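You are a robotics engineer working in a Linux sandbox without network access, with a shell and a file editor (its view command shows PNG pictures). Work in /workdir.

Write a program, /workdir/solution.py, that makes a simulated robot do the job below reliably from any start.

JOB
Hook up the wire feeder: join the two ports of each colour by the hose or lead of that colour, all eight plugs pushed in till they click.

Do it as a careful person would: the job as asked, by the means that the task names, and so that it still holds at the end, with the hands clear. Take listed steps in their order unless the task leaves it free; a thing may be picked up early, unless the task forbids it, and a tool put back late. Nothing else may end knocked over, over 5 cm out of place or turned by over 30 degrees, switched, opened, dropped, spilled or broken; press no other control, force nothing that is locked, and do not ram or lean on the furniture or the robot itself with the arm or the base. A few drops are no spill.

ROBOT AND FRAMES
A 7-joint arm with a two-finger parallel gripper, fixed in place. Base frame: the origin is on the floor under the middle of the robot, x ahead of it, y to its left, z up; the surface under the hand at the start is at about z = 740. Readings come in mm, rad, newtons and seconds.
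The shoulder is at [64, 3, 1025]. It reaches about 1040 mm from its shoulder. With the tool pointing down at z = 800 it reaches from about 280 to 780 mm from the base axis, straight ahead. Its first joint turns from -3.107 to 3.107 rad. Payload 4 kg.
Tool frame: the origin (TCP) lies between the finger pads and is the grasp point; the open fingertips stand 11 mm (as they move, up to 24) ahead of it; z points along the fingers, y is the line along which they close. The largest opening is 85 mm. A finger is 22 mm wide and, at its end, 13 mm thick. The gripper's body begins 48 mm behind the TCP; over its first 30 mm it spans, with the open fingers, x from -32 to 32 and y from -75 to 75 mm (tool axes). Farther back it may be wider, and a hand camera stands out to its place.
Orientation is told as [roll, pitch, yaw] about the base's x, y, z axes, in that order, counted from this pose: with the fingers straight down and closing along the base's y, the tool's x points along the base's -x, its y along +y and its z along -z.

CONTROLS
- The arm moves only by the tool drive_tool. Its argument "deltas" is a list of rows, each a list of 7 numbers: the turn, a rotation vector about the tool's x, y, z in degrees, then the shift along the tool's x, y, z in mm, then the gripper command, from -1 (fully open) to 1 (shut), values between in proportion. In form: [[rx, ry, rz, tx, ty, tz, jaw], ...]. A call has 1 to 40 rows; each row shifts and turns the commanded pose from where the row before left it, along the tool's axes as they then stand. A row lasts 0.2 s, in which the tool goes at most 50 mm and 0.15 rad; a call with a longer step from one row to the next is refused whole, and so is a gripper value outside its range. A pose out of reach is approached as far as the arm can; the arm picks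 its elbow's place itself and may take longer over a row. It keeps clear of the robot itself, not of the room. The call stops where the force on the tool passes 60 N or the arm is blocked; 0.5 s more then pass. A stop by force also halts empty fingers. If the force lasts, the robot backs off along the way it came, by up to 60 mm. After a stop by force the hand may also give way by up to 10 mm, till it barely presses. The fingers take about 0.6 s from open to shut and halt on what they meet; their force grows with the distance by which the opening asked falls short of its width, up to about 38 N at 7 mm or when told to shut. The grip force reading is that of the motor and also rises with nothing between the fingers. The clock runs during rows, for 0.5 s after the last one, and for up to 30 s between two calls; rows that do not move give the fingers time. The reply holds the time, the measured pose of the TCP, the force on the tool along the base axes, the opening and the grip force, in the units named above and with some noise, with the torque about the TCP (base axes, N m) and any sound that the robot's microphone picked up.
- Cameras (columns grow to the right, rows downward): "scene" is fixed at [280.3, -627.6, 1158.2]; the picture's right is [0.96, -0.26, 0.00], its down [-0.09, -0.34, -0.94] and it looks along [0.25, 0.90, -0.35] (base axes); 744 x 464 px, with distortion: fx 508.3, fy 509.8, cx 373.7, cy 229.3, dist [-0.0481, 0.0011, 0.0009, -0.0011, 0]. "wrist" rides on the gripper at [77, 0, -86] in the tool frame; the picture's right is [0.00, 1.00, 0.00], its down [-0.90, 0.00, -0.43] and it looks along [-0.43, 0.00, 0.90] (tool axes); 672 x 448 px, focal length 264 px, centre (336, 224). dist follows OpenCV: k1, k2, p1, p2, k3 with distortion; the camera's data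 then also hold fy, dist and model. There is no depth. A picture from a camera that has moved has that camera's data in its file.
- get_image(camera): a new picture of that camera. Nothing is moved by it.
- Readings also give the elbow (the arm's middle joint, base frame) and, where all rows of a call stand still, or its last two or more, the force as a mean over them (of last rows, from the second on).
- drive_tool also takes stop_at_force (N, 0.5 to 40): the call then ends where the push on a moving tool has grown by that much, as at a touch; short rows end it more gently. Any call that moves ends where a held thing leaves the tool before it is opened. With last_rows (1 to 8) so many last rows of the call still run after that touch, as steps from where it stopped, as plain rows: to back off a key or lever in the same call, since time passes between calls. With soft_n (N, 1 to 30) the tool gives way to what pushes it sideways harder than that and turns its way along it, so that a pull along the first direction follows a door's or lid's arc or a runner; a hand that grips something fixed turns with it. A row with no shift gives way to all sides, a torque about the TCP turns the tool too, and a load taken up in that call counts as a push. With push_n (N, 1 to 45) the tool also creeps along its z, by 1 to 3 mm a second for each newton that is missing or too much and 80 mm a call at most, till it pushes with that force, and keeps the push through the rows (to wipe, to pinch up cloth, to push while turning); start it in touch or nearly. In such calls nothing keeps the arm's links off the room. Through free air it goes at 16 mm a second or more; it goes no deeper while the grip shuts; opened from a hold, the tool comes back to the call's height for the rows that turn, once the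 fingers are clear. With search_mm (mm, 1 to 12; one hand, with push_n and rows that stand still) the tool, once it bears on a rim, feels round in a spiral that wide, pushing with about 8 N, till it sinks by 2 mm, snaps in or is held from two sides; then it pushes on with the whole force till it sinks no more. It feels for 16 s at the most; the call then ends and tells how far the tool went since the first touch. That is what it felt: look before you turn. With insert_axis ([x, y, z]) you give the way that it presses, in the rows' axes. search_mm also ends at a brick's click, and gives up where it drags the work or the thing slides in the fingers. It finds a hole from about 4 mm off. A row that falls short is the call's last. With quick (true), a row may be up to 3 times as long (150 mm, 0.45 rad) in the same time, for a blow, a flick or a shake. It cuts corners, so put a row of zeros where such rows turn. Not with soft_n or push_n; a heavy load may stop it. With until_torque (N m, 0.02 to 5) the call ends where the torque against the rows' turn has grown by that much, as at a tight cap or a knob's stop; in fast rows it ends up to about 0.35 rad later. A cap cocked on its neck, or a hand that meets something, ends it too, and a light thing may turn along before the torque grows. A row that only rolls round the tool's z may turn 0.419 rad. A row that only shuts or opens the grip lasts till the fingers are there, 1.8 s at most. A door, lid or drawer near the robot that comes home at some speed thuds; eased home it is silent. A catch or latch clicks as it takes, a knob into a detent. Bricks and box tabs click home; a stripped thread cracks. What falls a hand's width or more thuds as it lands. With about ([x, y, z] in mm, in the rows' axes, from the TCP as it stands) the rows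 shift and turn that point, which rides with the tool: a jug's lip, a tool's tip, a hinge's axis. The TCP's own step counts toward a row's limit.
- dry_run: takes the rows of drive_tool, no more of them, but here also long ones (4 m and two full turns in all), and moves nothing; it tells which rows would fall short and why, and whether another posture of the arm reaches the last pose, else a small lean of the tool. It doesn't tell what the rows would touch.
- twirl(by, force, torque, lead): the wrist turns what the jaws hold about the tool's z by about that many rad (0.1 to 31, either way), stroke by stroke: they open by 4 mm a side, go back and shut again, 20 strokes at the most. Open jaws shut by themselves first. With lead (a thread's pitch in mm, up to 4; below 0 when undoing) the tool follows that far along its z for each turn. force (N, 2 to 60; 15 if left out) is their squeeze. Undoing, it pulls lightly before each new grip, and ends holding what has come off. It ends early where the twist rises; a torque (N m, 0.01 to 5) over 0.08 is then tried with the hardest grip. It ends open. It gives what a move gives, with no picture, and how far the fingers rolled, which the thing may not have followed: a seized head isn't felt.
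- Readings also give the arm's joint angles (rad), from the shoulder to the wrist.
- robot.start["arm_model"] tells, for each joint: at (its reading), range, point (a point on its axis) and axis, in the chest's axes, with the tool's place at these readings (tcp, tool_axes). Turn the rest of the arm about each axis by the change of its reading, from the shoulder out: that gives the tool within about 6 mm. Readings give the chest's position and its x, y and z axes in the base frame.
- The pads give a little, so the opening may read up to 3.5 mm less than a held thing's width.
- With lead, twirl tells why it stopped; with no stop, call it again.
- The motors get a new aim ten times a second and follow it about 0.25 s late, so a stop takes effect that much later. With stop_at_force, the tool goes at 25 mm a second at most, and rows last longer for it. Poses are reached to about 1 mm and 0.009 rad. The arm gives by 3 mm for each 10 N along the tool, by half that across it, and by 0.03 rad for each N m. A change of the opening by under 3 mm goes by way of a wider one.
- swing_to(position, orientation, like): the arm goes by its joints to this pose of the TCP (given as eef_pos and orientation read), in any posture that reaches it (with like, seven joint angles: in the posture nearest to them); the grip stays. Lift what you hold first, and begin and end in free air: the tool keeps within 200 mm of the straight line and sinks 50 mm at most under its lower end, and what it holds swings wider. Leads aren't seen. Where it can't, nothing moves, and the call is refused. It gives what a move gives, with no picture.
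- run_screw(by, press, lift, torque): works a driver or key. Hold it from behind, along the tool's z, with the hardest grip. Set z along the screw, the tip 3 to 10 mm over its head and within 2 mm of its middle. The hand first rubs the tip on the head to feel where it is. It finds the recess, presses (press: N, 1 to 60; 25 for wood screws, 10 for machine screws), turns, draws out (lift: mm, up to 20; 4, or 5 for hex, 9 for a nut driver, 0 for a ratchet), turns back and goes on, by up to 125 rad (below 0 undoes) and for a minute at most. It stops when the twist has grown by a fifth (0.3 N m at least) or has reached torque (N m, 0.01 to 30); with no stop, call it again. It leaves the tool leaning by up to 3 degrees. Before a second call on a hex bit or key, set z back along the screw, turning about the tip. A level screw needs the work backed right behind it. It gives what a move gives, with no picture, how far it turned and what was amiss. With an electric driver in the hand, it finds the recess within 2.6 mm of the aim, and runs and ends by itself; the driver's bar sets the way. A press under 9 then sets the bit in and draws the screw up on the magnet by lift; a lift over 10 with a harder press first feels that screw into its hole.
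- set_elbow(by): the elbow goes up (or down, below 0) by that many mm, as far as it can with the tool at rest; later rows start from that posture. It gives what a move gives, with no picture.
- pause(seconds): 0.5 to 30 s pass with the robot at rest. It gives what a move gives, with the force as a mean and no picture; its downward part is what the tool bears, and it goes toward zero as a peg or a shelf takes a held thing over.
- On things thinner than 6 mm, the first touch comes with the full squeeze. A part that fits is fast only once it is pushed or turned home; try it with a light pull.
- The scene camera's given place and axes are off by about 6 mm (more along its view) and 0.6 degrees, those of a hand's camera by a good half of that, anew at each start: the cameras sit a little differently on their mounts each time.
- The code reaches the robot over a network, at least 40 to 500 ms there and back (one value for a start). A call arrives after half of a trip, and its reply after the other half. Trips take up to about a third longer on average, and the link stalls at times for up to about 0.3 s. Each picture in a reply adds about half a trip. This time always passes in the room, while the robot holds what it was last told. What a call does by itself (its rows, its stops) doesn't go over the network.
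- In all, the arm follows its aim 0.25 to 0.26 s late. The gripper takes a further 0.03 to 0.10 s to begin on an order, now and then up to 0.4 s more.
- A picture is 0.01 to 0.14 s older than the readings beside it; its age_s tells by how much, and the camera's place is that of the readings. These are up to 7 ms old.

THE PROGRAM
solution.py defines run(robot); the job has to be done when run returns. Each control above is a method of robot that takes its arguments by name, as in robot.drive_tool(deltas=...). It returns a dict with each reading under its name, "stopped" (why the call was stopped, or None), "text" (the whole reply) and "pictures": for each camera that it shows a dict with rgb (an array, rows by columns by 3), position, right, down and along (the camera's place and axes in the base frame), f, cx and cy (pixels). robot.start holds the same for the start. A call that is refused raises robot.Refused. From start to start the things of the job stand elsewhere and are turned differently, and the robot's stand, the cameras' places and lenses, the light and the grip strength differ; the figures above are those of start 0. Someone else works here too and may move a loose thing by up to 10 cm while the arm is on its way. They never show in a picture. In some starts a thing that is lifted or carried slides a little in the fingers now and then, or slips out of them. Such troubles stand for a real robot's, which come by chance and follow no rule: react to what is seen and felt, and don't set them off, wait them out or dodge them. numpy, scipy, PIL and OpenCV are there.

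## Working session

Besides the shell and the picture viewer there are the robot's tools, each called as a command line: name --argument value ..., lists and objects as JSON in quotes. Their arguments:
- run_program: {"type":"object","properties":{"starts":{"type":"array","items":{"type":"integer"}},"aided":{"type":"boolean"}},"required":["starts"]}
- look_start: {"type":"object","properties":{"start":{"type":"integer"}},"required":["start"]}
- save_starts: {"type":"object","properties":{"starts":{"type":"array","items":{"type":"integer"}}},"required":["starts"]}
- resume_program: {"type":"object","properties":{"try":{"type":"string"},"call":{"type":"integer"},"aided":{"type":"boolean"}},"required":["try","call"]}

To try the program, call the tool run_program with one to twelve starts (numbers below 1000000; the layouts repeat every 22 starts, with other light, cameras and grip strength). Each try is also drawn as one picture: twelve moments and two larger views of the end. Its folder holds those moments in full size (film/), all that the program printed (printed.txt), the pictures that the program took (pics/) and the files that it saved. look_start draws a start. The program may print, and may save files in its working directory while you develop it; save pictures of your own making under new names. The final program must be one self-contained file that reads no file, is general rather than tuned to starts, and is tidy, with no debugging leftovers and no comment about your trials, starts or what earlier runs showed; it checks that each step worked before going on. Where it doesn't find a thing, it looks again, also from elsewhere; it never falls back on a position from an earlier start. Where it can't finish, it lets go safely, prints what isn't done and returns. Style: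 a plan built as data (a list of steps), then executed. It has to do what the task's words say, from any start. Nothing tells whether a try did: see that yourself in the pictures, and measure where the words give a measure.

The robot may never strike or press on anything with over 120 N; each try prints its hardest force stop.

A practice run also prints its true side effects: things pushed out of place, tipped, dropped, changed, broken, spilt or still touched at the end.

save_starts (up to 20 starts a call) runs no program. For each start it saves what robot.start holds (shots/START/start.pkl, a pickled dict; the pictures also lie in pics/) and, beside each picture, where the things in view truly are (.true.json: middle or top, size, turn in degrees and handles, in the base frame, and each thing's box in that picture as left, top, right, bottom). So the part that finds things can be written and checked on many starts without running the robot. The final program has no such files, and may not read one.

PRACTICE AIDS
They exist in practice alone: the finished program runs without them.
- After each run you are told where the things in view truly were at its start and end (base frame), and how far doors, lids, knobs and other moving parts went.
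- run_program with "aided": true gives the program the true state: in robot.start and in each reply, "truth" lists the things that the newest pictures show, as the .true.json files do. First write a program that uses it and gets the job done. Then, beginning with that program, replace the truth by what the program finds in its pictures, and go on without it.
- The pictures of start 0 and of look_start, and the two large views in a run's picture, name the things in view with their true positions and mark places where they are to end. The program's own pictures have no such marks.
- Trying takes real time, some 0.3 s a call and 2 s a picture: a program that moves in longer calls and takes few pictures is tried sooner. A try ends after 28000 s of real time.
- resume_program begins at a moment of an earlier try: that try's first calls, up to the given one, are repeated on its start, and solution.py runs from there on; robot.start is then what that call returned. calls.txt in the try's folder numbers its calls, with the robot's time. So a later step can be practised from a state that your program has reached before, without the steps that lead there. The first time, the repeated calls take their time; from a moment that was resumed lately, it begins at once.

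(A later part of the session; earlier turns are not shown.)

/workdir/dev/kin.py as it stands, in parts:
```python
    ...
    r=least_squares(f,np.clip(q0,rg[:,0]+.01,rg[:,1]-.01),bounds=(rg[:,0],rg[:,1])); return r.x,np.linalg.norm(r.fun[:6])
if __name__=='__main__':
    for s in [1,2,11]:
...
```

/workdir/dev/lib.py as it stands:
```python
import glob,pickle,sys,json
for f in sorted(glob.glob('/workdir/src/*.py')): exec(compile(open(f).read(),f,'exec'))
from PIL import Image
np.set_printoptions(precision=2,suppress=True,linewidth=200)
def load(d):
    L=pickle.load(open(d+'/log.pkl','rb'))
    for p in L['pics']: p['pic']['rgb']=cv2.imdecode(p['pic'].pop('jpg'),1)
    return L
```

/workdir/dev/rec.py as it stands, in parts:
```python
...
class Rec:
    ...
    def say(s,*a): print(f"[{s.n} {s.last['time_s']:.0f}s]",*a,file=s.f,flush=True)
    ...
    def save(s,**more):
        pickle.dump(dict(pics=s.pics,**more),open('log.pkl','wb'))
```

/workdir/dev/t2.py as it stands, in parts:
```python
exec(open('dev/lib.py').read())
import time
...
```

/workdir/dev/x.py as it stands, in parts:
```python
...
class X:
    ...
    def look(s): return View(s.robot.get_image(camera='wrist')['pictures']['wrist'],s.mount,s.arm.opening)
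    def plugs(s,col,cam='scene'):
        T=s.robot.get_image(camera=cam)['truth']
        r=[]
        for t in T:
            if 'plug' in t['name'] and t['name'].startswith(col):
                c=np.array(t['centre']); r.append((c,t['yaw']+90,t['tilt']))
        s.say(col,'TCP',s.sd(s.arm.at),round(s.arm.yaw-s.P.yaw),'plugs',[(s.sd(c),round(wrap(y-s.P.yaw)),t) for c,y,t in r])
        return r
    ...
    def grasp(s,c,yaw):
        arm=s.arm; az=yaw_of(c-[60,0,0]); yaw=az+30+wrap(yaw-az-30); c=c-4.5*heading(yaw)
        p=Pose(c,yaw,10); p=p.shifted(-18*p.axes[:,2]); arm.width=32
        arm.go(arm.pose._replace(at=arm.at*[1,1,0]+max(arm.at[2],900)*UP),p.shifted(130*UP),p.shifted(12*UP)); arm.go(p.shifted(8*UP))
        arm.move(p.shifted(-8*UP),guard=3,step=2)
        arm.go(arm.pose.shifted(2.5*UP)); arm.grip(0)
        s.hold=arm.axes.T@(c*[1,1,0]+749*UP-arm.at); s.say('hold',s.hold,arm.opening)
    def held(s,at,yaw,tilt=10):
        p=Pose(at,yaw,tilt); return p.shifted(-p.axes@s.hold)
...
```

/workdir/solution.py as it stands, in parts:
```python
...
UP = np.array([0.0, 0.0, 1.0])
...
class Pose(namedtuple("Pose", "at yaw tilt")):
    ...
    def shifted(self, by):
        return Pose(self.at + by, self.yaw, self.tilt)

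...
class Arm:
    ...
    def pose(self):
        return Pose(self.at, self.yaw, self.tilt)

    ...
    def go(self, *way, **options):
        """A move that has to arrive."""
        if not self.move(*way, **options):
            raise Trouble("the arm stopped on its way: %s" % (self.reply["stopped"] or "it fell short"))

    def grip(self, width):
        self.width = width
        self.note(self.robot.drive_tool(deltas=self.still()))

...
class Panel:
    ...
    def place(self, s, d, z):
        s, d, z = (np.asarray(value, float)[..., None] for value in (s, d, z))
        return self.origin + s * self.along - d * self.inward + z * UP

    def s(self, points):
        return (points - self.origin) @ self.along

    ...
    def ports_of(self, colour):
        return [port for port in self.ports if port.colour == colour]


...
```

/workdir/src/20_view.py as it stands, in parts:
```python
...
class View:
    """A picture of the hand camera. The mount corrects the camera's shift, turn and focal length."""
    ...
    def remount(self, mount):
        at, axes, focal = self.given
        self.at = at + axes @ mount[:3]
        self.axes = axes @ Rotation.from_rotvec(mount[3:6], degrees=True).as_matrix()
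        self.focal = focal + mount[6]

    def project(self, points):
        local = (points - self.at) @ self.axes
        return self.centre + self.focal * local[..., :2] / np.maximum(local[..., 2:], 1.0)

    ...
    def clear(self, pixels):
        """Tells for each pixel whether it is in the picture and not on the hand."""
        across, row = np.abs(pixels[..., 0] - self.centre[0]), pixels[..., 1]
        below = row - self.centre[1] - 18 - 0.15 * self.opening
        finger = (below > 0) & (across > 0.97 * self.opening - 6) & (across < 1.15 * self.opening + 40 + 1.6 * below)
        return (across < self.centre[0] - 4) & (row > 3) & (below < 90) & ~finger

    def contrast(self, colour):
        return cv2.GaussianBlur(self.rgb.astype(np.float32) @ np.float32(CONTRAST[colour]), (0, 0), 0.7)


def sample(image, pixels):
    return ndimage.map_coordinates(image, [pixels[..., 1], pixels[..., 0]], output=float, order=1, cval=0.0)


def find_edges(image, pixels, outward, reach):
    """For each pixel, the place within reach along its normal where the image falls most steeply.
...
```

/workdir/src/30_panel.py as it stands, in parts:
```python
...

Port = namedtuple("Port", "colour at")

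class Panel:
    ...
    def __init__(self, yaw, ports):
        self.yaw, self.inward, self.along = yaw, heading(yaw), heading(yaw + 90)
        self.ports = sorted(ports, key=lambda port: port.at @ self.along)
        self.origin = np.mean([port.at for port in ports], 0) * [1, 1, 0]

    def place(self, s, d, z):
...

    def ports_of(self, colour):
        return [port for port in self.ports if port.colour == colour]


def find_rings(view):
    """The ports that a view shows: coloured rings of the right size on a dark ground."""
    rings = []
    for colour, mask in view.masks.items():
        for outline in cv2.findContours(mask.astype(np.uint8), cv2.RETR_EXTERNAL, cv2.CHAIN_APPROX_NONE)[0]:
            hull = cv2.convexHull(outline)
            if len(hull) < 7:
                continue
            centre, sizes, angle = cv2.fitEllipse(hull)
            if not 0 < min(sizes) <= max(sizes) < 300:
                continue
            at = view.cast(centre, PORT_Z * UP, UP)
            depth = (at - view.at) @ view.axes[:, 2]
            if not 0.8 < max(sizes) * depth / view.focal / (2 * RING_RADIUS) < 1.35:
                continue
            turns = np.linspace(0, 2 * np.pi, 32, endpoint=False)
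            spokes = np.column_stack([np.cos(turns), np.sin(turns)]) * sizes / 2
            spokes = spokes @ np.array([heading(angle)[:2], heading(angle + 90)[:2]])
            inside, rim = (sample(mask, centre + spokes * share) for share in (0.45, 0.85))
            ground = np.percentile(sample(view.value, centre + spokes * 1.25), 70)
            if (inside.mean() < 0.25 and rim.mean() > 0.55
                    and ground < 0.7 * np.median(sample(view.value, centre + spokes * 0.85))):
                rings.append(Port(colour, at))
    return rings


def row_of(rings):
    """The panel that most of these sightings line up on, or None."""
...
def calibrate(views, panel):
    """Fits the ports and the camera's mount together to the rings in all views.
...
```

View /workdir/v/m.png

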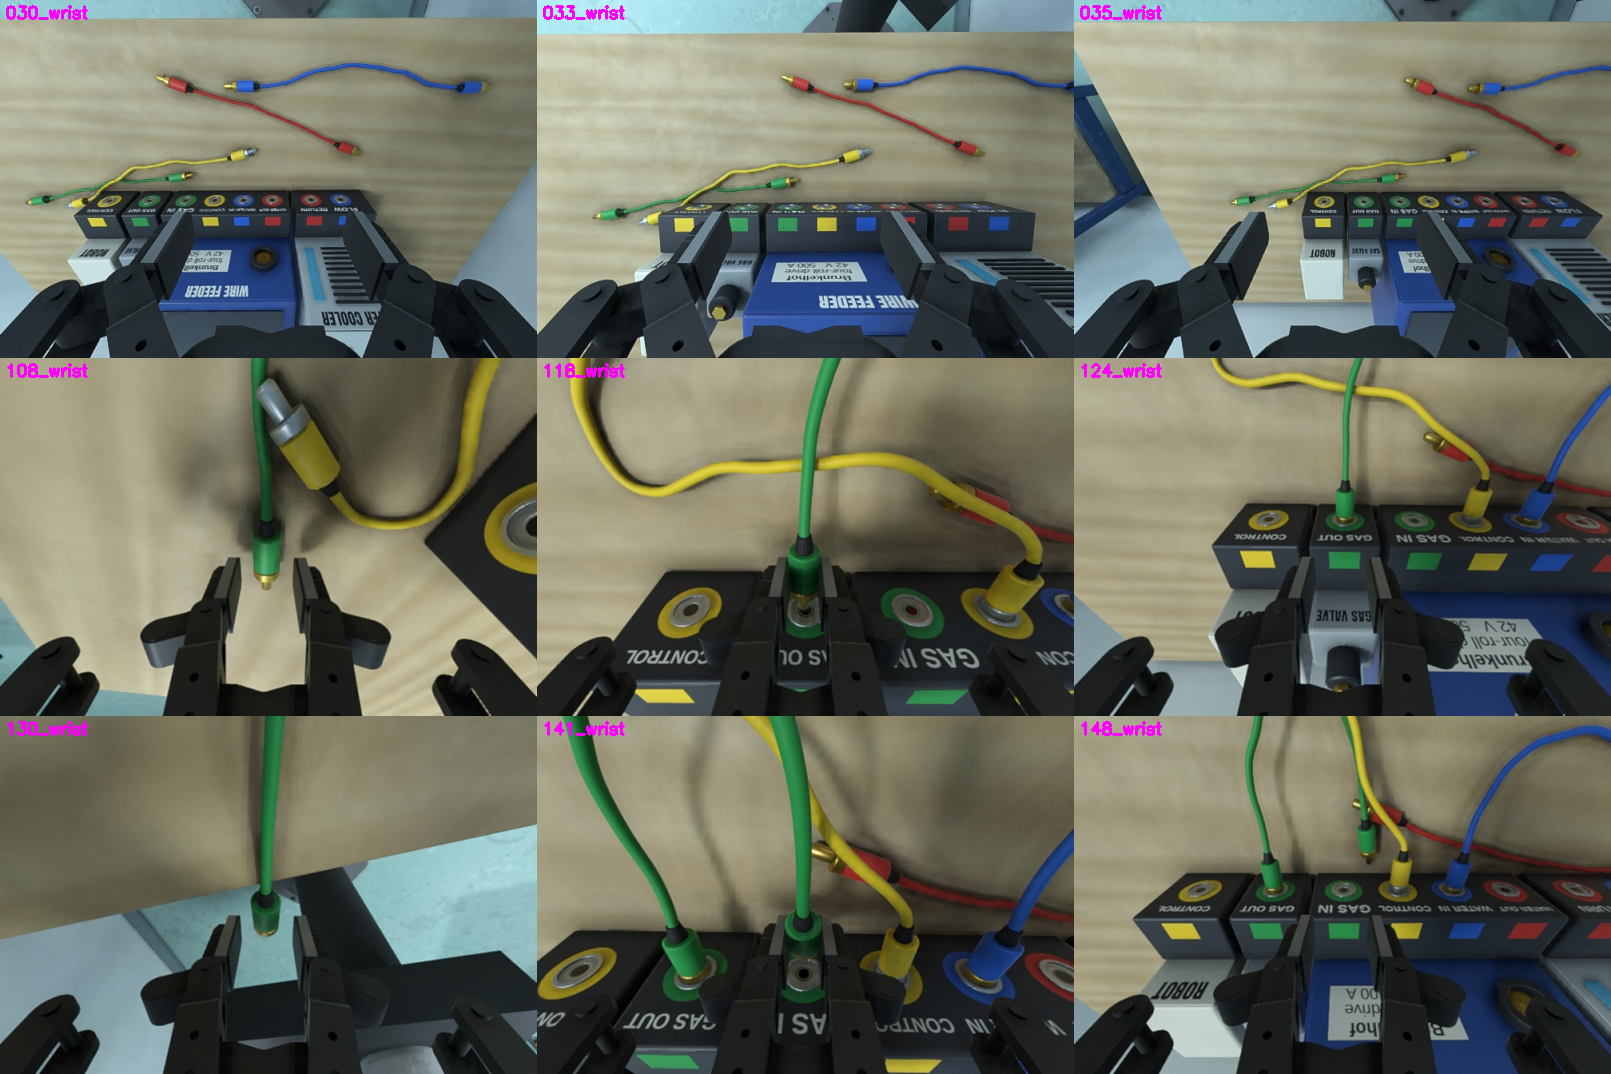

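```bash
cd /workdir && sed -i 's/s.hold=arm.axes.T@(c\*\[1,1,0\]+749\*UP-arm.at);/s.hold=arm.axes.T@(c*[1,1,0]+749*UP-arm.at)*[1,0,1];/' dev/x.py && cat > dev/e10.py <<'E'
LEN={'red':325,'green':325,'blue':385,'yellow':385}
def lay(x,col,side,lat,dT,twist,power,see=False):
    arm,P=x.arm,x.P; L=LEN[col]
    port=P.ports_of(col)[0 if side>0 else 1]; sp=P.s(port.at)
    top=770+L-28
    H=P.place(sp+side*lat,dT-75,top)
    arm.go(x.held(arm.at*[1,1,0]+max(arm.at[2],749+.6*L)*UP,arm.yaw),x.held(H+25*UP,P.yaw,40),step=20)
    x.robot.pause(seconds=1.5)
    if see: x.plugs(col)
    E=P.place(sp,60,840)
    way=[]
    for u in np.linspace(0,1,9):
        at=H+(E-H)*u; at[2]=top+(E[2]-top)*u**power
        way.append(x.held(at,P.yaw-side*twist*np.sin(np.pi*u),40-30*u))
    arm.go(*way,x.held(P.place(sp,42,782),P.yaw),step=15)
    x.robot.pause(seconds=3)
    x.say('lay',col,lat,dT,twist,power); x.plugs(col)
def body(x):
    arm,P=x.arm,x.P
    for col,side in [('yellow',-1),('green',-1)]:
        pl=sorted(x.plugs(col),key=lambda p:side*P.s(p[0]))
        (c,yaw,_)=pl[0]; L=LEN[col]
        x.grasp(c,yaw); see=True
        for lat,dT,twist,power in [(L-30,150,0,1.6),(L-70,150,0,1.6),(L-110,190,0,1.6),(L-30,150,0,2.5),(L-70,150,0,2.5),(L-30,100,0,1.6),(L-30,150,50,1.6),(L-30,200,0,1.6)]:
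            lay(x,col,side,lat,dT,twist,power,see); see=False
        arm.go(x.held(P.place(0,100,1150),P.yaw,30),step=20)
        arm.go(x.held(P.place(-100,200,1100),P.yaw-90,10),x.held(P.place(-250,230,900),P.yaw-90,10),x.held(P.place(-380,250,753),P.yaw-90,10),step=20); arm.grip(32); arm.go(arm.pose.shifted(150*UP))
E
cat src/*.py dev/rec.py dev/x.py dev/e10.py > solution.py
```

```text
(no output)
```

run_program --starts '[0,5,13]' --aided true

```text
start 0: the program ran to its end; ended at 412 s after 114 calls; force stops 0; side effects: none; picture: runs/013_start0/film.png
truly, at the start (base frame, mm): red water hose middle [627.0, 301.0, 744.0]; red hose plug middle [643.0, 462.0, 749.0], turned -1.0 degrees; red hose plug middle [585.0, 144.0, 749.0], turned 160.0 degrees; blue water hose middle [542.0, 497.0, 744.0]; blue hose plug middle [587.0, 685.0, 749.0], turned -8.0 degrees; blue hose plug middle [533.0, 305.0, 749.0], turned 177.0 degrees; green gas hose middle [515.0, 43.0, 744.0]; green hose plug middle [483.0, 203.0, 749.0], turned 13.0 degrees; green hose plug middle [556.0, -114.0, 749.0], turned -167.0 degrees; yellow control lead middle [442.0, 26.0, 744.0]; yellow plug middle [413.0, 216.0, 749.0], turned 13.0 degrees; yellow plug middle [503.0, -158.0, 749.0], turned -167.0 degrees
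truly, at the end (base frame, mm): red water hose middle [627.0, 301.0, 744.0]; red hose plug middle [643.0, 462.0, 749.0], turned -1.0 degrees; red hose plug middle [585.0, 144.0, 749.0], turned 160.0 degrees; blue hose plug middle [533.0, 305.0, 749.0], turned 177.0 degrees; green gas hose middle [414.0, -23.0, 747.0]; green hose plug middle [417.0, -186.0, 749.0], turned -177.0 degrees; green hose plug middle [416.0, 140.0, 749.0], turned -1.0 degrees; yellow control lead middle [429.0, 13.0, 744.0]; yellow plug middle [398.0, -179.0, 749.0], turned 177.0 degrees; yellow plug middle [440.0, 207.0, 749.0], turned -9.0 degrees

start 5: the program ran to its end; ended at 466 s after 114 calls; force stops 0; side effects: none; picture: runs/013_start5/film.png
truly, at the start (base frame, mm): red water hose middle [579.0, 393.0, 744.0]; red hose plug middle [597.0, 554.0, 749.0], turned -4.0 degrees; red hose plug middle [571.0, 230.0, 749.0], turned 176.0 degrees; blue water hose middle [424.0, 337.0, 744.0]; blue hose plug middle [478.0, 522.0, 749.0], turned -11.0 degrees; blue hose plug middle [402.0, 145.0, 749.0], turned 169.0 degrees; green gas hose middle [600.0, -13.0, 744.0]; green hose plug middle [583.0, 149.0, 749.0], turned 8.0 degrees; green hose plug middle [626.0, -173.0, 749.0], turned -172.0 degrees; yellow control lead middle [449.0, 35.0, 744.0]; yellow plug middle [514.0, 217.0, 749.0], turned -15.0 degrees; yellow plug middle [416.0, -155.0, 749.0], turned 165.0 degrees
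truly, at the end (base frame, mm): red water hose middle [579.0, 393.0, 744.0]; red hose plug middle [597.0, 554.0, 749.0], turned -4.0 degrees; red hose plug middle [571.0, 230.0, 749.0], turned 176.0 degrees; blue water hose middle [421.0, 337.0, 744.0]; blue hose plug middle [478.0, 523.0, 749.0], turned -11.0 degrees; blue hose plug middle [388.0, 146.0, 749.0], turned 164.0 degrees; green gas hose middle [411.0, -20.0, 746.0]; green hose plug middle [413.0, -183.0, 749.0], turned 179.0 degrees; green hose plug middle [414.0, 143.0, 749.0], turned -4.0 degrees; yellow control lead middle [425.0, 3.0, 744.0]; yellow plug middle [391.0, -188.0, 749.0], turned 178.0 degrees; yellow plug middle [444.0, 197.0, 749.0], turned -11.0 degrees

start 13: the program ran to its end; ended at 272 s after 70 calls; force stops 0; side effects: hu yellow lead b on the floor; picture: runs/013_start13/film.png
truly, at the start (base frame, mm): red water hose middle [581.0, 456.0, 744.0]; red hose plug middle [568.0, 618.0, 749.0], turned 6.0 degrees; red hose plug middle [603.0, 295.0, 749.0], turned -174.0 degrees; blue water hose middle [488.0, 470.0, 744.0]; blue hose plug middle [503.0, 663.0, 749.0], turned 0.0 degrees; blue hose plug middle [506.0, 278.0, 749.0], turned -180.0 degrees; green gas hose middle [563.0, 3.0, 744.0]; green hose plug middle [570.0, 166.0, 749.0], turned -1.0 degrees; green hose plug middle [565.0, -159.0, 749.0], turned 179.0 degrees; yellow control lead middle [493.0, -67.0, 744.0]; yellow plug middle [452.0, 121.0, 749.0], turned 17.0 degrees; yellow plug middle [564.0, -247.0, 749.0], turned -163.0 degrees
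truly, at the end (base frame, mm): red water hose middle [579.0, 538.0, 744.0]; red hose plug middle [569.0, 700.0, 749.0], turned 5.0 degrees; red hose plug middle [597.0, 376.0, 749.0], turned -176.0 degrees; blue water hose middle [488.0, 470.0, 744.0]; blue hose plug middle [503.0, 663.0, 749.0], turned 0.0 degrees; blue hose plug middle [506.0, 278.0, 749.0], turned -180.0 degrees; green gas hose middle [531.0, -219.0, 744.0]; green hose plug middle [626.0, -347.0, 749.0], turned -147.0 degrees; green hose plug middle [400.0, -129.0, 749.0], turned 65.0 degrees
EXC Trouble('the arm stopped on its way: stopped in row 35: the held thing left the tool; the commanded pose is now the measured one')
```

```bash
cd /workdir; for s in 0 5 13; do grep -h '^\[' runs/013_start$s/log.txt | sed 's/np.float64//g' | sed -e ':a;N;$!ba;s/\(lay [^\n]*\)\n\[[^]]*\]/\1/g' | cut -c1-170; done
```

```text
[5 18s] yellow TCP (-10, 231, 999) 20 plugs [((17, 239, 749), 103, 90), ((-357, 149, 749), -77, 90)]
[10 28s] hold [ 2.6 -0.  17.7] 17.9
[13 38s] yellow TCP (-382, 85, 1172) 0 plugs [((-381, 72, 1159), 0, 120), ((-371, 157, 795), 174, 7)]
[16 52s] lay yellow 355 150 0 1.6 yellow TCP (-27, 44, 801) 0 plugs [((-27, 39, 783), 0, 90), ((-291, 173, 749), -83, 90)]
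[22 74s] lay yellow 315 150 0 1.6 yellow TCP (-28, 43, 799) 0 plugs [((-29, 37, 781), 0, 92), ((-116, 355, 648), -164, 20)]
[27 94s] lay yellow 275 190 0 1.6 yellow TCP (-26, 42, 801) 0 plugs [((-26, 36, 784), 0, 92), ((-229, 319, 731), -133, 68)]
[33 117s] lay yellow 355 150 0 2.5 yellow TCP (-28, 42, 798) 0 plugs [((-29, 37, 781), 0, 94), ((-278, 211, 749), -92, 90)]
[39 139s] lay yellow 315 150 0 2.5 yellow TCP (-28, 41, 799) 0 plugs [((-28, 36, 781), 1, 97), ((-275, 227, 749), -94, 90)]
[45 162s] lay yellow 355 100 0 1.6 yellow TCP (-27, 42, 799) 0 plugs [((-27, 37, 782), 3, 103), ((-296, 193, 749), -93, 90)]
[51 184s] lay yellow 355 150 50 1.6 yellow TCP (-28, 43, 801) 0 plugs [((-28, 39, 784), 3, 107), ((-305, 182, 749), -93, 90)]
[57 207s] lay yellow 355 200 0 1.6 yellow TCP (-27, 42, 800) 0 plugs [((-27, 37, 784), 3, 107), ((-297, 204, 749), -99, 90)]
[63 224s] green TCP (-376, 249, 920) -90 plugs [((2, 177, 749), 119, 90), ((-280, 14, 749), -59, 90)]
[69 238s] hold [-0.3  0.  18.8] 18.0
[72 248s] green TCP (-382, 90, 1106) 0 plugs [((-381, 74, 1094), 1, 125), ((-378, 158, 792), -179, 2)]
[74 259s] lay green 295 150 0 1.6 green TCP (-88, 45, 802) 0 plugs [((-88, 37, 784), 0, 95), ((-292, 230, 750), -104, 86)]
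[79 278s] lay green 255 150 0 1.6 green TCP (-85, 46, 800) 0 plugs [((-85, 39, 782), 0, 94), ((-294, 230, 749), -107, 90)]
[84 297s] lay green 215 190 0 1.6 green TCP (-85, 46, 800) 0 plugs [((-85, 39, 782), 0, 95), ((-293, 229, 750), -105, 86)]
[89 317s] lay green 295 150 0 2.5 green TCP (-86, 45, 801) 0 plugs [((-86, 37, 783), 0, 95), ((-300, 214, 749), -100, 90)]
[94 336s] lay green 255 150 0 2.5 green TCP (-85, 45, 800) 0 plugs [((-85, 37, 783), 0, 95), ((-292, 202, 749), -89, 90)]
[99 356s] lay green 295 100 0 1.6 green TCP (-88, 45, 800) 0 plugs [((-88, 37, 783), 1, 96), ((-311, 183, 749), -89, 90)]
[104 376s] lay green 295 150 50 1.6 green TCP (-86, 46, 802) 0 plugs [((-86, 39, 785), 0, 96), ((-300, 217, 749), -99, 90)]
[109 396s] lay green 295 200 0 1.6 green TCP (-86, 46, 800) 0 plugs [((-86, 38, 782), 0, 96), ((-297, 223, 749), -101, 90)]
[5 29s] yellow TCP (-11, 234, 1001) 20 plugs [((18, 138, 749), 75, 90), ((-354, 236, 749), -105, 90)]
[10 41s] hold [ 1.7  0.  18.5] 17.9
[13 51s] yellow TCP (-384, 86, 1169) 0 plugs [((-384, 72, 1156), 1, 120), ((-373, 132, 791), 176, 10)]
[16 67s] lay yellow 355 150 0 1.6 yellow TCP (-26, 44, 803) 0 plugs [((-27, 38, 785), 0, 90), ((-100, 357, 644), -172, 19)]
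[22 91s] lay yellow 315 150 0 1.6 yellow TCP (-27, 44, 800) 0 plugs [((-27, 39, 781), 0, 90), ((-287, 165, 749), -79, 90)]
[27 114s] lay yellow 275 190 0 1.6 yellow TCP (-28, 44, 802) 0 plugs [((-28, 38, 783), 0, 90), ((-261, 208, 749), -85, 90)]
[33 139s] lay yellow 355 150 0 2.5 yellow TCP (-28, 44, 801) 0 plugs [((-29, 38, 783), 0, 90), ((-264, 178, 749), -76, 90)]
[39 163s] lay yellow 315 150 0 2.5 yellow TCP (-28, 43, 798) 0 plugs [((-29, 37, 780), 0, 90), ((-272, 197, 749), -84, 90)]
[45 189s] lay yellow 355 100 0 1.6 yellow TCP (-28, 43, 801) 0 plugs [((-28, 37, 783), 0, 90), ((-286, 151, 749), -75, 90)]
[51 214s] lay yellow 355 150 50 1.6 yellow TCP (-27, 43, 803) 0 plugs [((-27, 37, 784), 0, 90), ((-279, 211, 749), -91, 90)]
[57 239s] lay yellow 355 200 0 1.6 yellow TCP (-28, 43, 800) 0 plugs [((-28, 37, 782), 0, 91), ((-279, 226, 749), -97, 90)]
[63 257s] green TCP (-378, 248, 921) -90 plugs [((-50, 69, 749), 98, 90), ((-372, 26, 749), -82, 90)]
[69 273s] hold [-0.6  0.  19.3] 18.1
[72 283s] green TCP (-382, 89, 1106) 0 plugs [((-382, 72, 1093), 0, 120), ((-390, 144, 794), -180, 5)]
[74 296s] lay green 295 150 0 1.6 green TCP (-87, 45, 800) 0 plugs [((-87, 37, 782), 0, 90), ((-294, 229, 749), -106, 90)]
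[79 317s] lay green 255 150 0 1.6 green TCP (-84, 47, 803) 0 plugs [((-84, 39, 784), 0, 90), ((-297, 190, 749), -85, 90)]
[84 338s] lay green 215 190 0 1.6 green TCP (-86, 45, 801) 0 plugs [((-86, 37, 782), 0, 90), ((-290, 221, 749), -96, 90)]
[89 360s] lay green 295 150 0 2.5 green TCP (-86, 46, 801) 0 plugs [((-86, 38, 783), 0, 90), ((-287, 217, 749), -93, 90)]
[94 381s] lay green 255 150 0 2.5 green TCP (-86, 46, 802) 0 plugs [((-86, 39, 783), 0, 90), ((-295, 229, 749), -104, 90)]
[99 403s] lay green 295 100 0 1.6 green TCP (-88, 45, 799) 0 plugs [((-89, 37, 780), 0, 90), ((-297, 230, 749), -105, 90)]
[104 425s] lay green 295 150 50 1.6 green TCP (-86, 46, 800) 0 plugs [((-86, 39, 781), 0, 90), ((-295, 232, 749), -105, 90)]
[109 447s] lay green 295 200 0 1.6 green TCP (-86, 47, 800) 0 plugs [((-87, 39, 782), 0, 90), ((-296, 229, 749), -104, 90)]
[5 18s] yellow TCP (-9, 233, 1000) 20 plugs [((-78, 200, 749), 107, 90), ((-446, 88, 749), -73, 90)]
[10 31s] hold [-0.8  0.  19.3] 17.8
[13 41s] yellow TCP (-383, 86, 1168) 0 plugs [((-382, 69, 1156), 0, 120), ((-349, 174, 796), 170, 10)]
[16 56s] lay yellow 355 150 0 1.6 yellow TCP (-26, 48, 799) 0 plugs [((-26, 39, 781), 0, 90), ((-98, 355, 642), -171, 18)]
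[22 81s] lay yellow 315 150 0 1.6 yellow TCP (-29, 47, 801) 0 plugs [((-29, 38, 783), 0, 90), ((-278, 139, 749), -70, 90)]
[27 103s] lay yellow 275 190 0 1.6 yellow TCP (-26, 46, 800) 0 plugs [((-27, 37, 782), 0, 90), ((-276, 227, 749), -96, 90)]
[33 129s] lay yellow 355 150 0 2.5 yellow TCP (-28, 45, 800) 0 plugs [((-28, 36, 783), -1, 95), ((-291, 173, 749), -82, 90)]
[39 154s] lay yellow 315 150 0 2.5 yellow TCP (-28, 47, 801) 0 plugs [((-28, 38, 783), -1, 97), ((-284, 172, 749), -78, 90)]
[45 179s] lay yellow 355 100 0 1.6 yellow TCP (-27, 46, 801) 0 plugs [((-27, 37, 784), -2, 99), ((-293, 201, 749), -93, 90)]
[51 204s] lay yellow 355 150 50 1.6 yellow TCP (-27, 47, 802) 0 plugs [((-27, 38, 785), -2, 101), ((-294, 190, 749), -90, 90)]
[57 230s] lay yellow 355 200 0 1.6 yellow TCP (-29, 47, 801) 0 plugs [((-29, 39, 784), -2, 101), ((-298, 212, 749), -97, 90)]
[63 247s] green TCP (-370, 250, 923) -90 plugs [((72, 66, 749), 89, 90), ((-253, 78, 749), -93, 90)]
[69 263s] hold [-0.  -0.  27.3] 16.7
[70 271s] Traceback (most recent call last):
```

```bash
cd /workdir && python3 - <<'E'
import cv2,numpy as np
from PIL import Image
fs=[('runs/007_start0/pics/118_wrist.png',336,262),('runs/007_start0/pics/141_wrist.png',336,262),('runs/007_start0/pics/108_wrist.png',336,240),('runs/007_start0/pics/108_wrist.png',375,105),('runs/007_start0/pics/020_wrist.png',336,262),('runs/007_start0/pics/045_wrist.png',336,262),('runs/007_start0/pics/070_wrist.png',336,262),('runs/007_start0/pics/094_wrist.png',336,262)]
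ims=[cv2.resize(np.array(Image.open(f).convert('RGB'))[v-65:v+65,u-45:u+45],None,fx=4.4,fy=4.4,interpolation=cv2.INTER_CUBIC) for f,u,v in fs]
Image.fromarray(np.vstack([np.hstack(ims[:4]),np.hstack(ims[4:])])).save('v/m.png')
E
```

```text
(no output)
```

View /workdir/v/m.png

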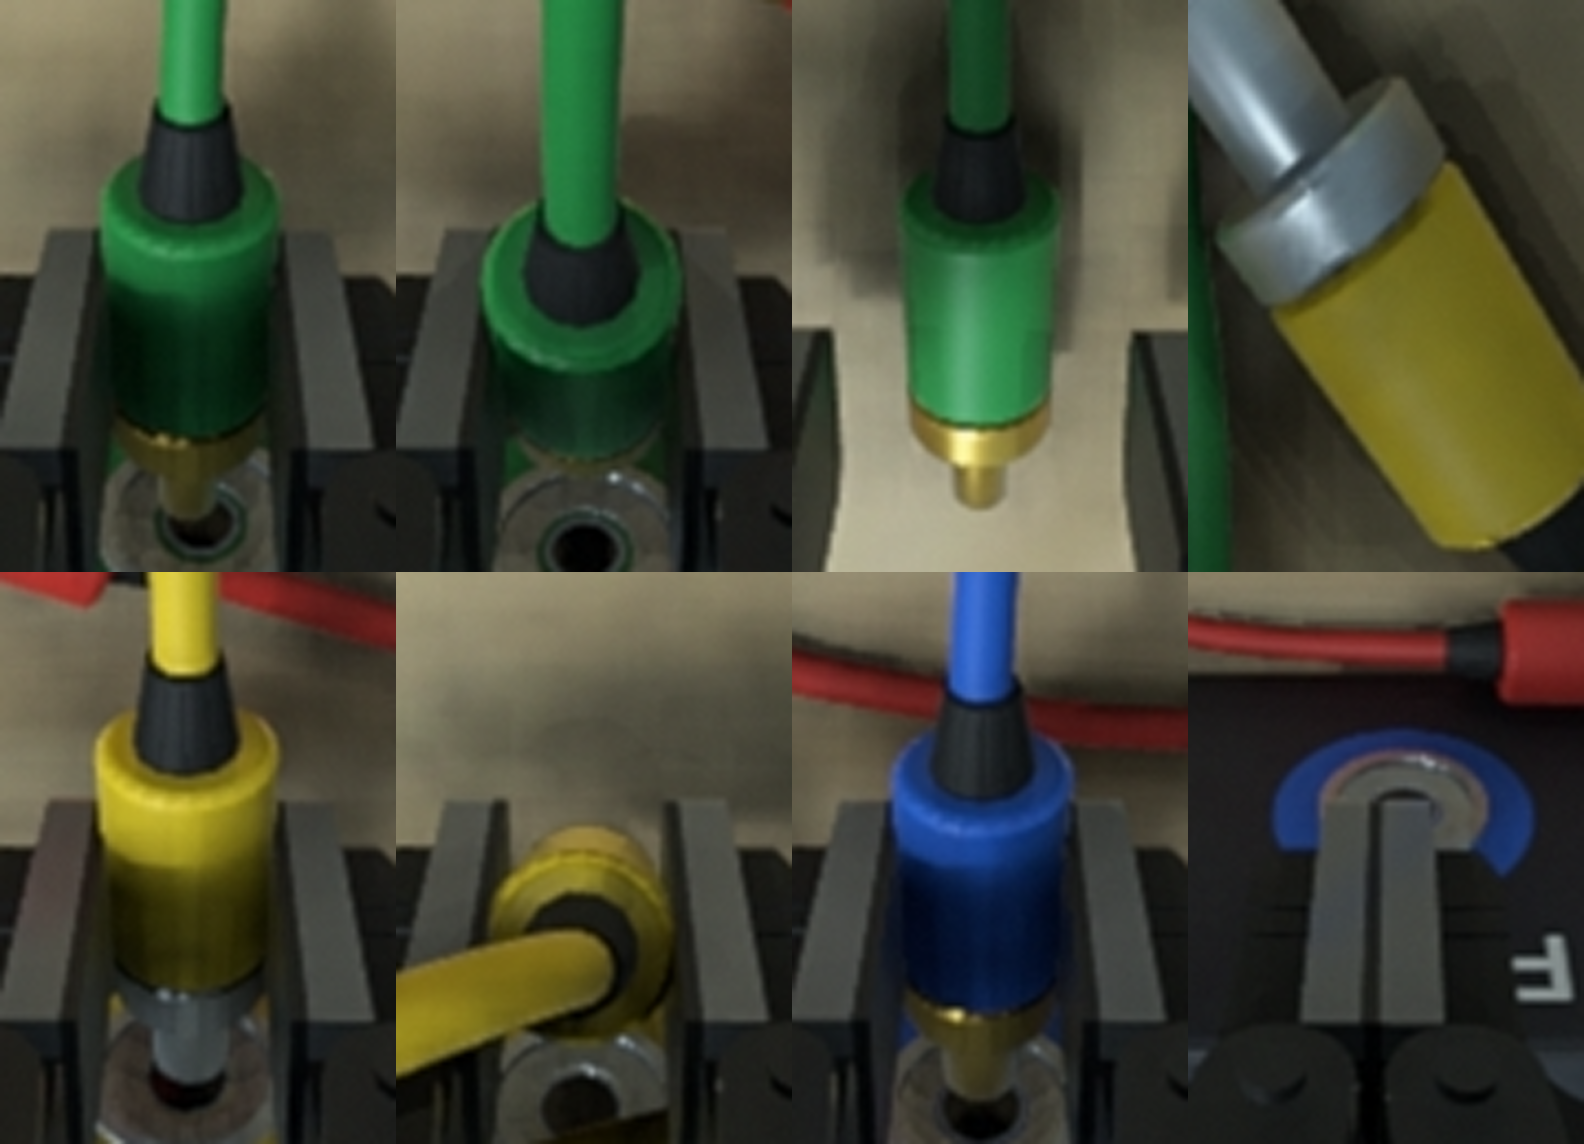

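```bash
cd /workdir && cat > src/00_head.py <<'E'
"""Hook up the wire feeder: join the two ports of each colour by the lead of that colour.

Lengths are in mm, angles in degrees and forces in N. Places are in the robot's base frame,
or in the panel's: s along the row of ports, d out from its face, z up from the floor.
"""
import itertools
from collections import Counter, deque, namedtuple

import cv2
import numpy as np
from scipy import ndimage
from scipy.optimize import least_squares
from scipy.spatial.transform import Rotation

COLOURS = ("red", "green", "blue", "yellow")
UP = np.array([0.0, 0.0, 1.0])

# The equipment. A plug's place is the middle of its coloured barrel.
BENCH_Z = 740.0
PORT_HEIGHT = 40.0
BLOCK_HEIGHT = 86.0
RING_RADIUS = 20.0
BARREL_RADIUS = 9.0
BARREL_HALF = 13.0
BOOT_END = 24.0
NOSE_END = 34.0
HOSE_RADIUS = 3.5
SEATED_D = 18.5
LEAD_LENGTH = {"red": 320.0, "green": 320.0, "blue": 380.0, "yellow": 380.0}


class Trouble(Exception):
    """A step did not work out. It may be tried again after a new look."""


def unit(vector):
    return np.asarray(vector, float) / np.linalg.norm(vector)


def distance(a, b):
    return np.linalg.norm(a - b, axis=-1)


def wrap(angle):
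    return (angle + 180.0) % 360.0 - 180.0


def heading(yaw):
    """The level unit vector of a yaw."""
    return np.array([np.cos(np.radians(yaw)), np.sin(np.radians(yaw)), 0.0])


def yaw_of(vector):
    return float(np.degrees(np.arctan2(vector[1], vector[0])))


def at_height(point, z):
    return np.array([point[0], point[1], z])


def grid(*axes):
    """All points that have their coordinates from these lists."""
    return np.array(list(itertools.product(*axes)), float)


E
python3 - <<'E'
s=open('/workdir/src/30_panel.py').read()
s=s.replace('PORT_Z * UP','(BENCH_Z + PORT_HEIGHT) * UP')
s=s.replace('''        self.origin = np.mean([port.at for port in ports], 0) * [1, 1, 0]
''','''        self.origin = at_height(np.mean([port.at for port in ports], 0), 0.0)
        self.bench_z = self.ports[0].at[2] - PORT_HEIGHT
        self.ends = (self.s(self.ports[0].at) - 40.0, self.s(self.ports[-1].at) + 40.0)
''')
s=s.replace('Port = namedtuple("Port", "colour at")','''class Port:
    def __init__(self, colour, at):
        self.colour, self.at, self.taken = colour, at, False''')
s=s.replace('''    def ports_of(self, colour):
        return [port for port in self.ports if port.colour == colour]
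''','''    def ports_of(self, colour, taken=(False, True)):
        return [port for port in self.ports if port.colour == colour and port.taken in taken]
''')
open('/workdir/src/30_panel.py','w').write(s)
E
cat > src/40_plug.py <<'E'
# --------------------------------------------------------------------------------- the plugs

class Plug(namedtuple("Plug", "colour at yaw pitch")):
    """A plug. Its nose points along the yaw, and upward by the pitch."""

    @property
    def axes(self):
        return Rotation.from_euler("yz", [-self.pitch, self.yaw], degrees=True).as_matrix()

    def changed(self, by):
        """Shifted along its own axes by the first three values; the last two add to yaw and pitch."""
        return Plug(self.colour, self.at + self.axes @ by[:3], self.yaw + by[3], self.pitch + by[4])


def plug_outline(view, plug):
    """The points of a plug, in its own axes, where a view sees its colour end; and their normals in the picture."""
    eye = (view.at - plug.at) @ plug.axes
    facing = np.degrees(np.arctan2(eye[2], eye[1]))
    grazing = np.degrees(np.arccos(min(BARREL_RADIUS / np.hypot(*eye[1:]), 1.0)))
    forward, parts = np.array([1.0, 0.0, 0.0]), []

    def spoke(turn):
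        return np.roll(heading(facing + turn), 1)

    def arc(x, radius, turns, out, flare=0.0):
        parts.extend((x * forward + radius * spoke(turn), spoke(turn + 90), out * forward + flare * spoke(turn))
                     for turn in turns)

    for turn in (-grazing, grazing):
        parts.extend((x * forward + BARREL_RADIUS * spoke(turn), forward, spoke(turn)) for x in np.linspace(-10, 10, 9))
    arc(BARREL_HALF, BARREL_RADIUS, np.linspace(-50, 50, 9), 1.0)
    arc(-BOOT_END, 3.2, np.linspace(-35, 35, 4), 1.0)
    if eye[0] < -BARREL_HALF - 10:
        arc(-BARREL_HALF, 5.2, np.linspace(-50, 50, 6), -1.0)
        arc(-BARREL_HALF + 0.7, BARREL_RADIUS - 0.3, (-130, -118, -106, 106, 118, 130), -1.0, 1.0)
    else:
        arc(-BARREL_HALF + 0.7, BARREL_RADIUS - 0.3, np.linspace(-50, 50, 9), -1.0)
    points, tangents, outs = (np.array(column) for column in zip(*parts))
    pixels, ahead, outside = (view.project(plug.at + (points + step) @ plug.axes.T) for step in (0, tangents, outs))
    normals = (ahead - pixels)[:, ::-1] * [1, -1] / np.maximum(distance(ahead, pixels), 1e-6)[:, None]
    return points, normals * np.sign(np.sum(normals * (outside - pixels), 1))[:, None]


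def fit_plug(views, guess, spread, start=None):
    """Fits a plug to its outline in the views. The spread tells how far it may be off the guess.

    Gives the plug and the share of the outline that the pictures bear out.
    """
    change = np.zeros(5) if start is None else np.array(start, float)
    for reach, kind in ((7.0, View.chroma), (4.0, View.chroma), (2.5, View.contrast), (2.0, View.contrast)):
        plug, seen, count = guess.changed(change), [], 0
        for view in views:
            points, normals = plug_outline(view, plug)
            pixels = view.project(plug.at + points @ plug.axes.T)
            edges, falls = find_edges(kind(view, plug.colour), pixels, normals, reach)
            good = falls > 6.0
            seen.append((view, points[good], normals[good], edges[good]))
            count += len(points)

        def misfit(values):
            moved = guess.changed(values)
            axes = moved.axes
            gaps = [np.sum(normals * (edges - view.project(moved.at + points @ axes.T)), 1)
                    for view, points, normals, edges in seen]
            return np.concatenate([0.7 * values / spread, *gaps])

        fit = least_squares(misfit, change, loss="soft_l1", f_scale=0.6, max_nfev=12)
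        change = fit.x
    return guess.changed(change), float(np.sum(np.abs(fit.fun[5:]) < 1.2) / count)


E
cat > src/50_chart.py <<'E'
# --------------------------------------------------------------------------------- the bench

CELL = 1.5
CHART_CORNER = np.array([-720.0, -130.0])
CHART_SIZE = np.array([1440.0, 530.0])

# What a plug looks like from above: groups of points in its own axes, and what its colour on them counts.
PLUG_PATTERN = ((grid(np.linspace(-11, 11, 7), (-6.5, -3, 0, 3, 6.5)), 1.0),
                (grid(np.linspace(-11, 11, 7), (-12.5, 12.5)), -0.7),
                (grid((19, 22, 25), (-6.5, 0, 6.5)), -0.5),
                (grid((-20, -23, -26), (-8, 8)), -0.4),
                (grid((-29, -32, -35, -38), (-1, 1)), 0.5))

Spot = namedtuple("Spot", "at yaw")


class Chart:
    """What lies on the bench, as seen from straight above. Each cell is taken from its steepest view."""

    def __init__(self, panel, views):
        self.panel, self.z = panel, panel.bench_z + BARREL_RADIUS
        s, d = np.meshgrid(*(np.arange(low, low + size, CELL) for low, size in zip(CHART_CORNER, CHART_SIZE)))
        self.points = panel.place(s, d, self.z)
        layers = {name: np.zeros(s.shape, bool) for name in (*COLOURS, "wood")}
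        steepest = np.full(s.shape, 0.55)
        for view in views:
            pixels = view.project(self.points)
            steep = (view.at[2] - self.z) / distance(self.points, view.at)
            at_face = s + (panel.s(view.at) - s) * np.clip(-d / np.maximum(panel.d(view.at) - d, 1.0), 0, 1)
            hidden = (d < 4) & (np.maximum(s, at_face) > panel.ends[0]) & (np.minimum(s, at_face) < panel.ends[1])
            better = (steep > steepest) & view.clear(pixels) & ~hidden
            steepest[better] = steep[better]
            for name, mask in {**view.masks, "wood": view.wood}.items():
                layers[name][better] = sample(mask, pixels[better]) > 0.5
        self.inland = self.find_bench(layers["wood"])
        self.layers = {colour: self.without_specks(layers[colour] & (self.inland > 0)) for colour in COLOURS}
        self.plugs = {colour: self.find_plugs(colour) for colour in COLOURS}
        self.gaps = {}

    def cells(self, points):
        return (np.stack([self.panel.s(points), self.panel.d(points)], -1) - CHART_CORNER) / CELL

    def read(self, image, points):
        return sample(image, self.cells(np.atleast_2d(points)))

    @staticmethod
    def thickness(mask):
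        """For each cell of a mask, how far it is from the nearest one outside."""
        return CELL * cv2.distanceTransform(mask.astype(np.uint8), cv2.DIST_L2, cv2.DIST_MASK_PRECISE)

    @staticmethod
    def without_specks(mask):
        labels, _ = ndimage.label(mask)
        return mask & (np.bincount(labels.ravel())[labels] * CELL ** 2 > 40)

    def find_bench(self, wood):
        """For each cell, how far it is inside the bench's edge."""
        labels, count = ndimage.label(self.without_specks(ndimage.binary_opening(wood, iterations=2)))
        bench = np.zeros(wood.shape, np.uint8)
        if count:
            joined, _ = ndimage.label(self.thickness(labels == 0) < 14)
            cells = np.argwhere((joined == np.bincount(joined[labels > 0]).argmax()) & (labels > 0))
            cv2.fillConvexPoly(bench, cv2.convexHull(cells[:, ::-1].astype(np.int32)), 1)
        return self.thickness(bench)

    def find_plugs(self, colour):
        """The loose plugs of a colour, the clearest first."""
        mask = self.layers[colour]
        soft = cv2.GaussianBlur(mask.astype(np.float32), (0, 0), 0.8)
        labels, count = ndimage.label(self.thickness(mask) > 6.6)
        trials = grid(np.arange(-6, 6.1, 1.5), (-1.5, 0, 1.5), np.radians(np.arange(0, 360, 6)))
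        found = []
        for label in range(1, count + 1):
            middle = np.argwhere(labels == label).mean(0)[::-1]
            turns = np.exp(1j * trials[:, 2:])
            centres = complex(*middle) + (trials[:, :1] + 1j * trials[:, 1:2]) * turns / CELL
            scores = np.zeros(len(trials))
            for points, weight in PLUG_PATTERN:
                cells = centres + turns * (points @ [1, 1j]) / CELL
                scores += weight * sample(soft, np.stack([cells.real, cells.imag], -1)).mean(1)
            best = scores.argmax()
            s, d = CHART_CORNER + CELL * np.array([centres[best, 0].real, centres[best, 0].imag])
            plug = Plug(colour, self.panel.place(s, d, self.z), self.panel.yaw + 90 + np.degrees(trials[best, 2]), 0.0)
            seated = any(abs(s - self.panel.s(port.at)) < 30 and d < 40 for port in self.panel.ports_of(colour, [True]))
            if scores[best] > 1.0 and not seated:
                found.append((scores[best], plug))
        found.sort(key=lambda entry: -entry[0])
        return [plug for _, plug in found[:len(self.panel.ports_of(colour, [False]))]]

    def spots(self, colour):
        """Places along the hose of a colour, away from its plugs, with the way it runs there."""
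        mask = self.layers[colour]
        thickness = self.thickness(mask)
        hose = self.points[mask]
        spots = []
        for point in self.points[(thickness >= CELL * 1.4) & (thickness == ndimage.maximum_filter(thickness, 3))]:
            if (any(distance(point, spot.at) < 10 for spot in spots)
                    or any(distance(point, plug.at) < BOOT_END + 12 for plug in self.plugs[colour])):
                continue
            near = hose[distance(hose, point) < 15]
            _, spreads, axes = np.linalg.svd(near - near.mean(0), full_matrices=False)
            if len(near) > 30 and spreads[0] > 2.2 * spreads[1]:
                spots.append(Spot(at_height(near.mean(0), self.panel.bench_z + HOSE_RADIUS), yaw_of(axes[0])))
        return spots

    def gap(self, colour, points):
        """How far these points stay from the leads of the other colours."""
        if colour not in self.gaps:
            others = [other for other in COLOURS if other != colour]
            taken = np.any([self.layers[other] for other in others], 0).astype(np.uint8)
            for plug in (plug for other in others for plug in self.plugs[other]):
                for start, end, radius in ((-BOOT_END, NOSE_END - 3, 4.0), (BARREL_HALF, BARREL_HALF + 1, 8.0)):
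                    ends = self.cells(plug.at + np.outer([start, end], heading(plug.yaw))).round().astype(int)
                    cv2.line(taken, tuple(ends[0].tolist()), tuple(ends[1].tolist()), 1, int(2 * radius / CELL))
            self.gaps[colour] = self.thickness(taken == 0)
        return float(self.read(self.gaps[colour], points).min())


E
sed -i 's/^    def contrast(self, colour):/    def chroma(self, colour):\n        """The contrast of a colour with light and shade taken out."""\n        return 250 * self.contrast(colour) \/ (cv2.GaussianBlur(self.rgb.sum(2, np.float32), (0, 0), 0.7) + 40)\n\n    def contrast(self, colour):/' src/20_view.py
cat > dev/t3.py <<'E'
exec(open('dev/lib.py').read())
import time
def draw(C):
    im=np.zeros(C.inland.shape+(3,),np.uint8); im[C.inland>0]=(90,80,60)
    for c,rgb in zip(COLOURS,[(255,60,60),(60,220,60),(80,120,255),(255,240,0)]):
        im[C.layers[c]]=rgb
        for p in C.plugs[c]:
            a,b=C.cells(np.array([p.at,p.at+34*heading(p.yaw)])).round().astype(int); cv2.line(im,tuple(a.tolist()),tuple(b.tolist()),(255,255,255),1)
        for p in C.spots(c):
            a=C.cells(p.at).round().astype(int); cv2.circle(im,tuple(a.tolist()),1,(255,0,255),-1)
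    return im[::-1]
def truth_plugs(T):
    r=[]
    for t in T or []:
        if 'plug' in t['name']:
            p=Plug(t['name'].split()[0],np.array(t['centre'],float),t['yaw']+90,t['tilt']-90); r.append(p.changed(np.array([-4.5,0,0,0,0])))
    return r
def err(p,T):
    T=[t for t in T if t.colour==p.colour]
    if not T: return None
    t=min(T,key=lambda t:distance(t.at,p.at)); return np.r_[(p.at-t.at)@t.axes,wrap(p.yaw-t.yaw),p.pitch-t.pitch]
if __name__=='__main__':
  ims=[]
  for d in ['runs/010_start6','runs/010_start21']:
    L=load(d); V=[View(p['pic'],np.zeros(7),p['reading']['opening']) for p in L['pics']]
    P,m,e=calibrate(V[:8],row_of([r for v in V[:8] for r in find_rings(v)]))
    for v in V: v.remount(m)
    t=time.time(); C=Chart(P,V[8:]); print(time.time()-t); ims.append(draw(C))
    T=[q for p in L['pics'] for q in truth_plugs(p['truth'])]
    for c in COLOURS:
        for p in C.plugs[c]:
            vs=[v for v in V[1:8] if v.clear(v.project(p.at+30*grid([-1,1],[-1,1],[0]))).all() and distance(v.at,p.at)<230]
            f=fit_plug(vs,p,np.array([5,5,3,10,8])) if vs else None
            print(c,err(p,T),len(vs),f and (err(f[0],T),round(f[1],2)))
  Image.fromarray(np.vstack(ims)).save('v/m.png')
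E
python3 dev/t3.py
```

```text
1.093536138534546
red [-3.34  1.    0.61  3.03  0.  ] 0 None
red [-2.4  -1.07  0.61 -2.97  0.  ] 0 None
green [0.72 0.46 0.61 2.03 0.  ] 0 None
green [-3.12  0.32  0.61  2.03  0.  ] 2 (array([-1.79,  0.42,  0.5 , -0.68, -0.98]), 0.94)
blue [-2.25  0.29  0.61  0.03  0.  ] 0 None
blue [-2.38  0.39  0.61  1.03  0.  ] 0 None
yellow [-2.55 -0.53  0.61  1.03  0.  ] 2 (array([-1.88, -0.61, -0.88, -3.38, -8.72]), 0.86)
0.9728398323059082
red [-2.43  0.3   0.22  2.02  0.  ] 4 (array([-1.14, -0.11, -0.04,  0.75, -1.94]), 0.93)
red [-2.5  -1.04  0.22 -3.98  0.  ] 0 None
green [-4.2  -0.67  0.22 -1.98  0.  ] 2 (array([-1.5 ,  0.2 ,  0.15,  3.12,  6.55]), 0.79)
green [1.3  0.68 0.22 4.02 0.  ] 0 None
blue [-0.58  0.03  0.22 -0.98  0.  ] 1 (array([ 1.28,  0.05, -1.44, -0.17,  0.57]), 0.93)
blue [-1.8   0.6   0.22 -0.98  0.  ] 0 None
yellow [-1.94  0.04  0.22 -0.98  0.  ] 0 None
yellow [ 2.32 -0.05  0.22 -0.98  0.  ] 0 None
```

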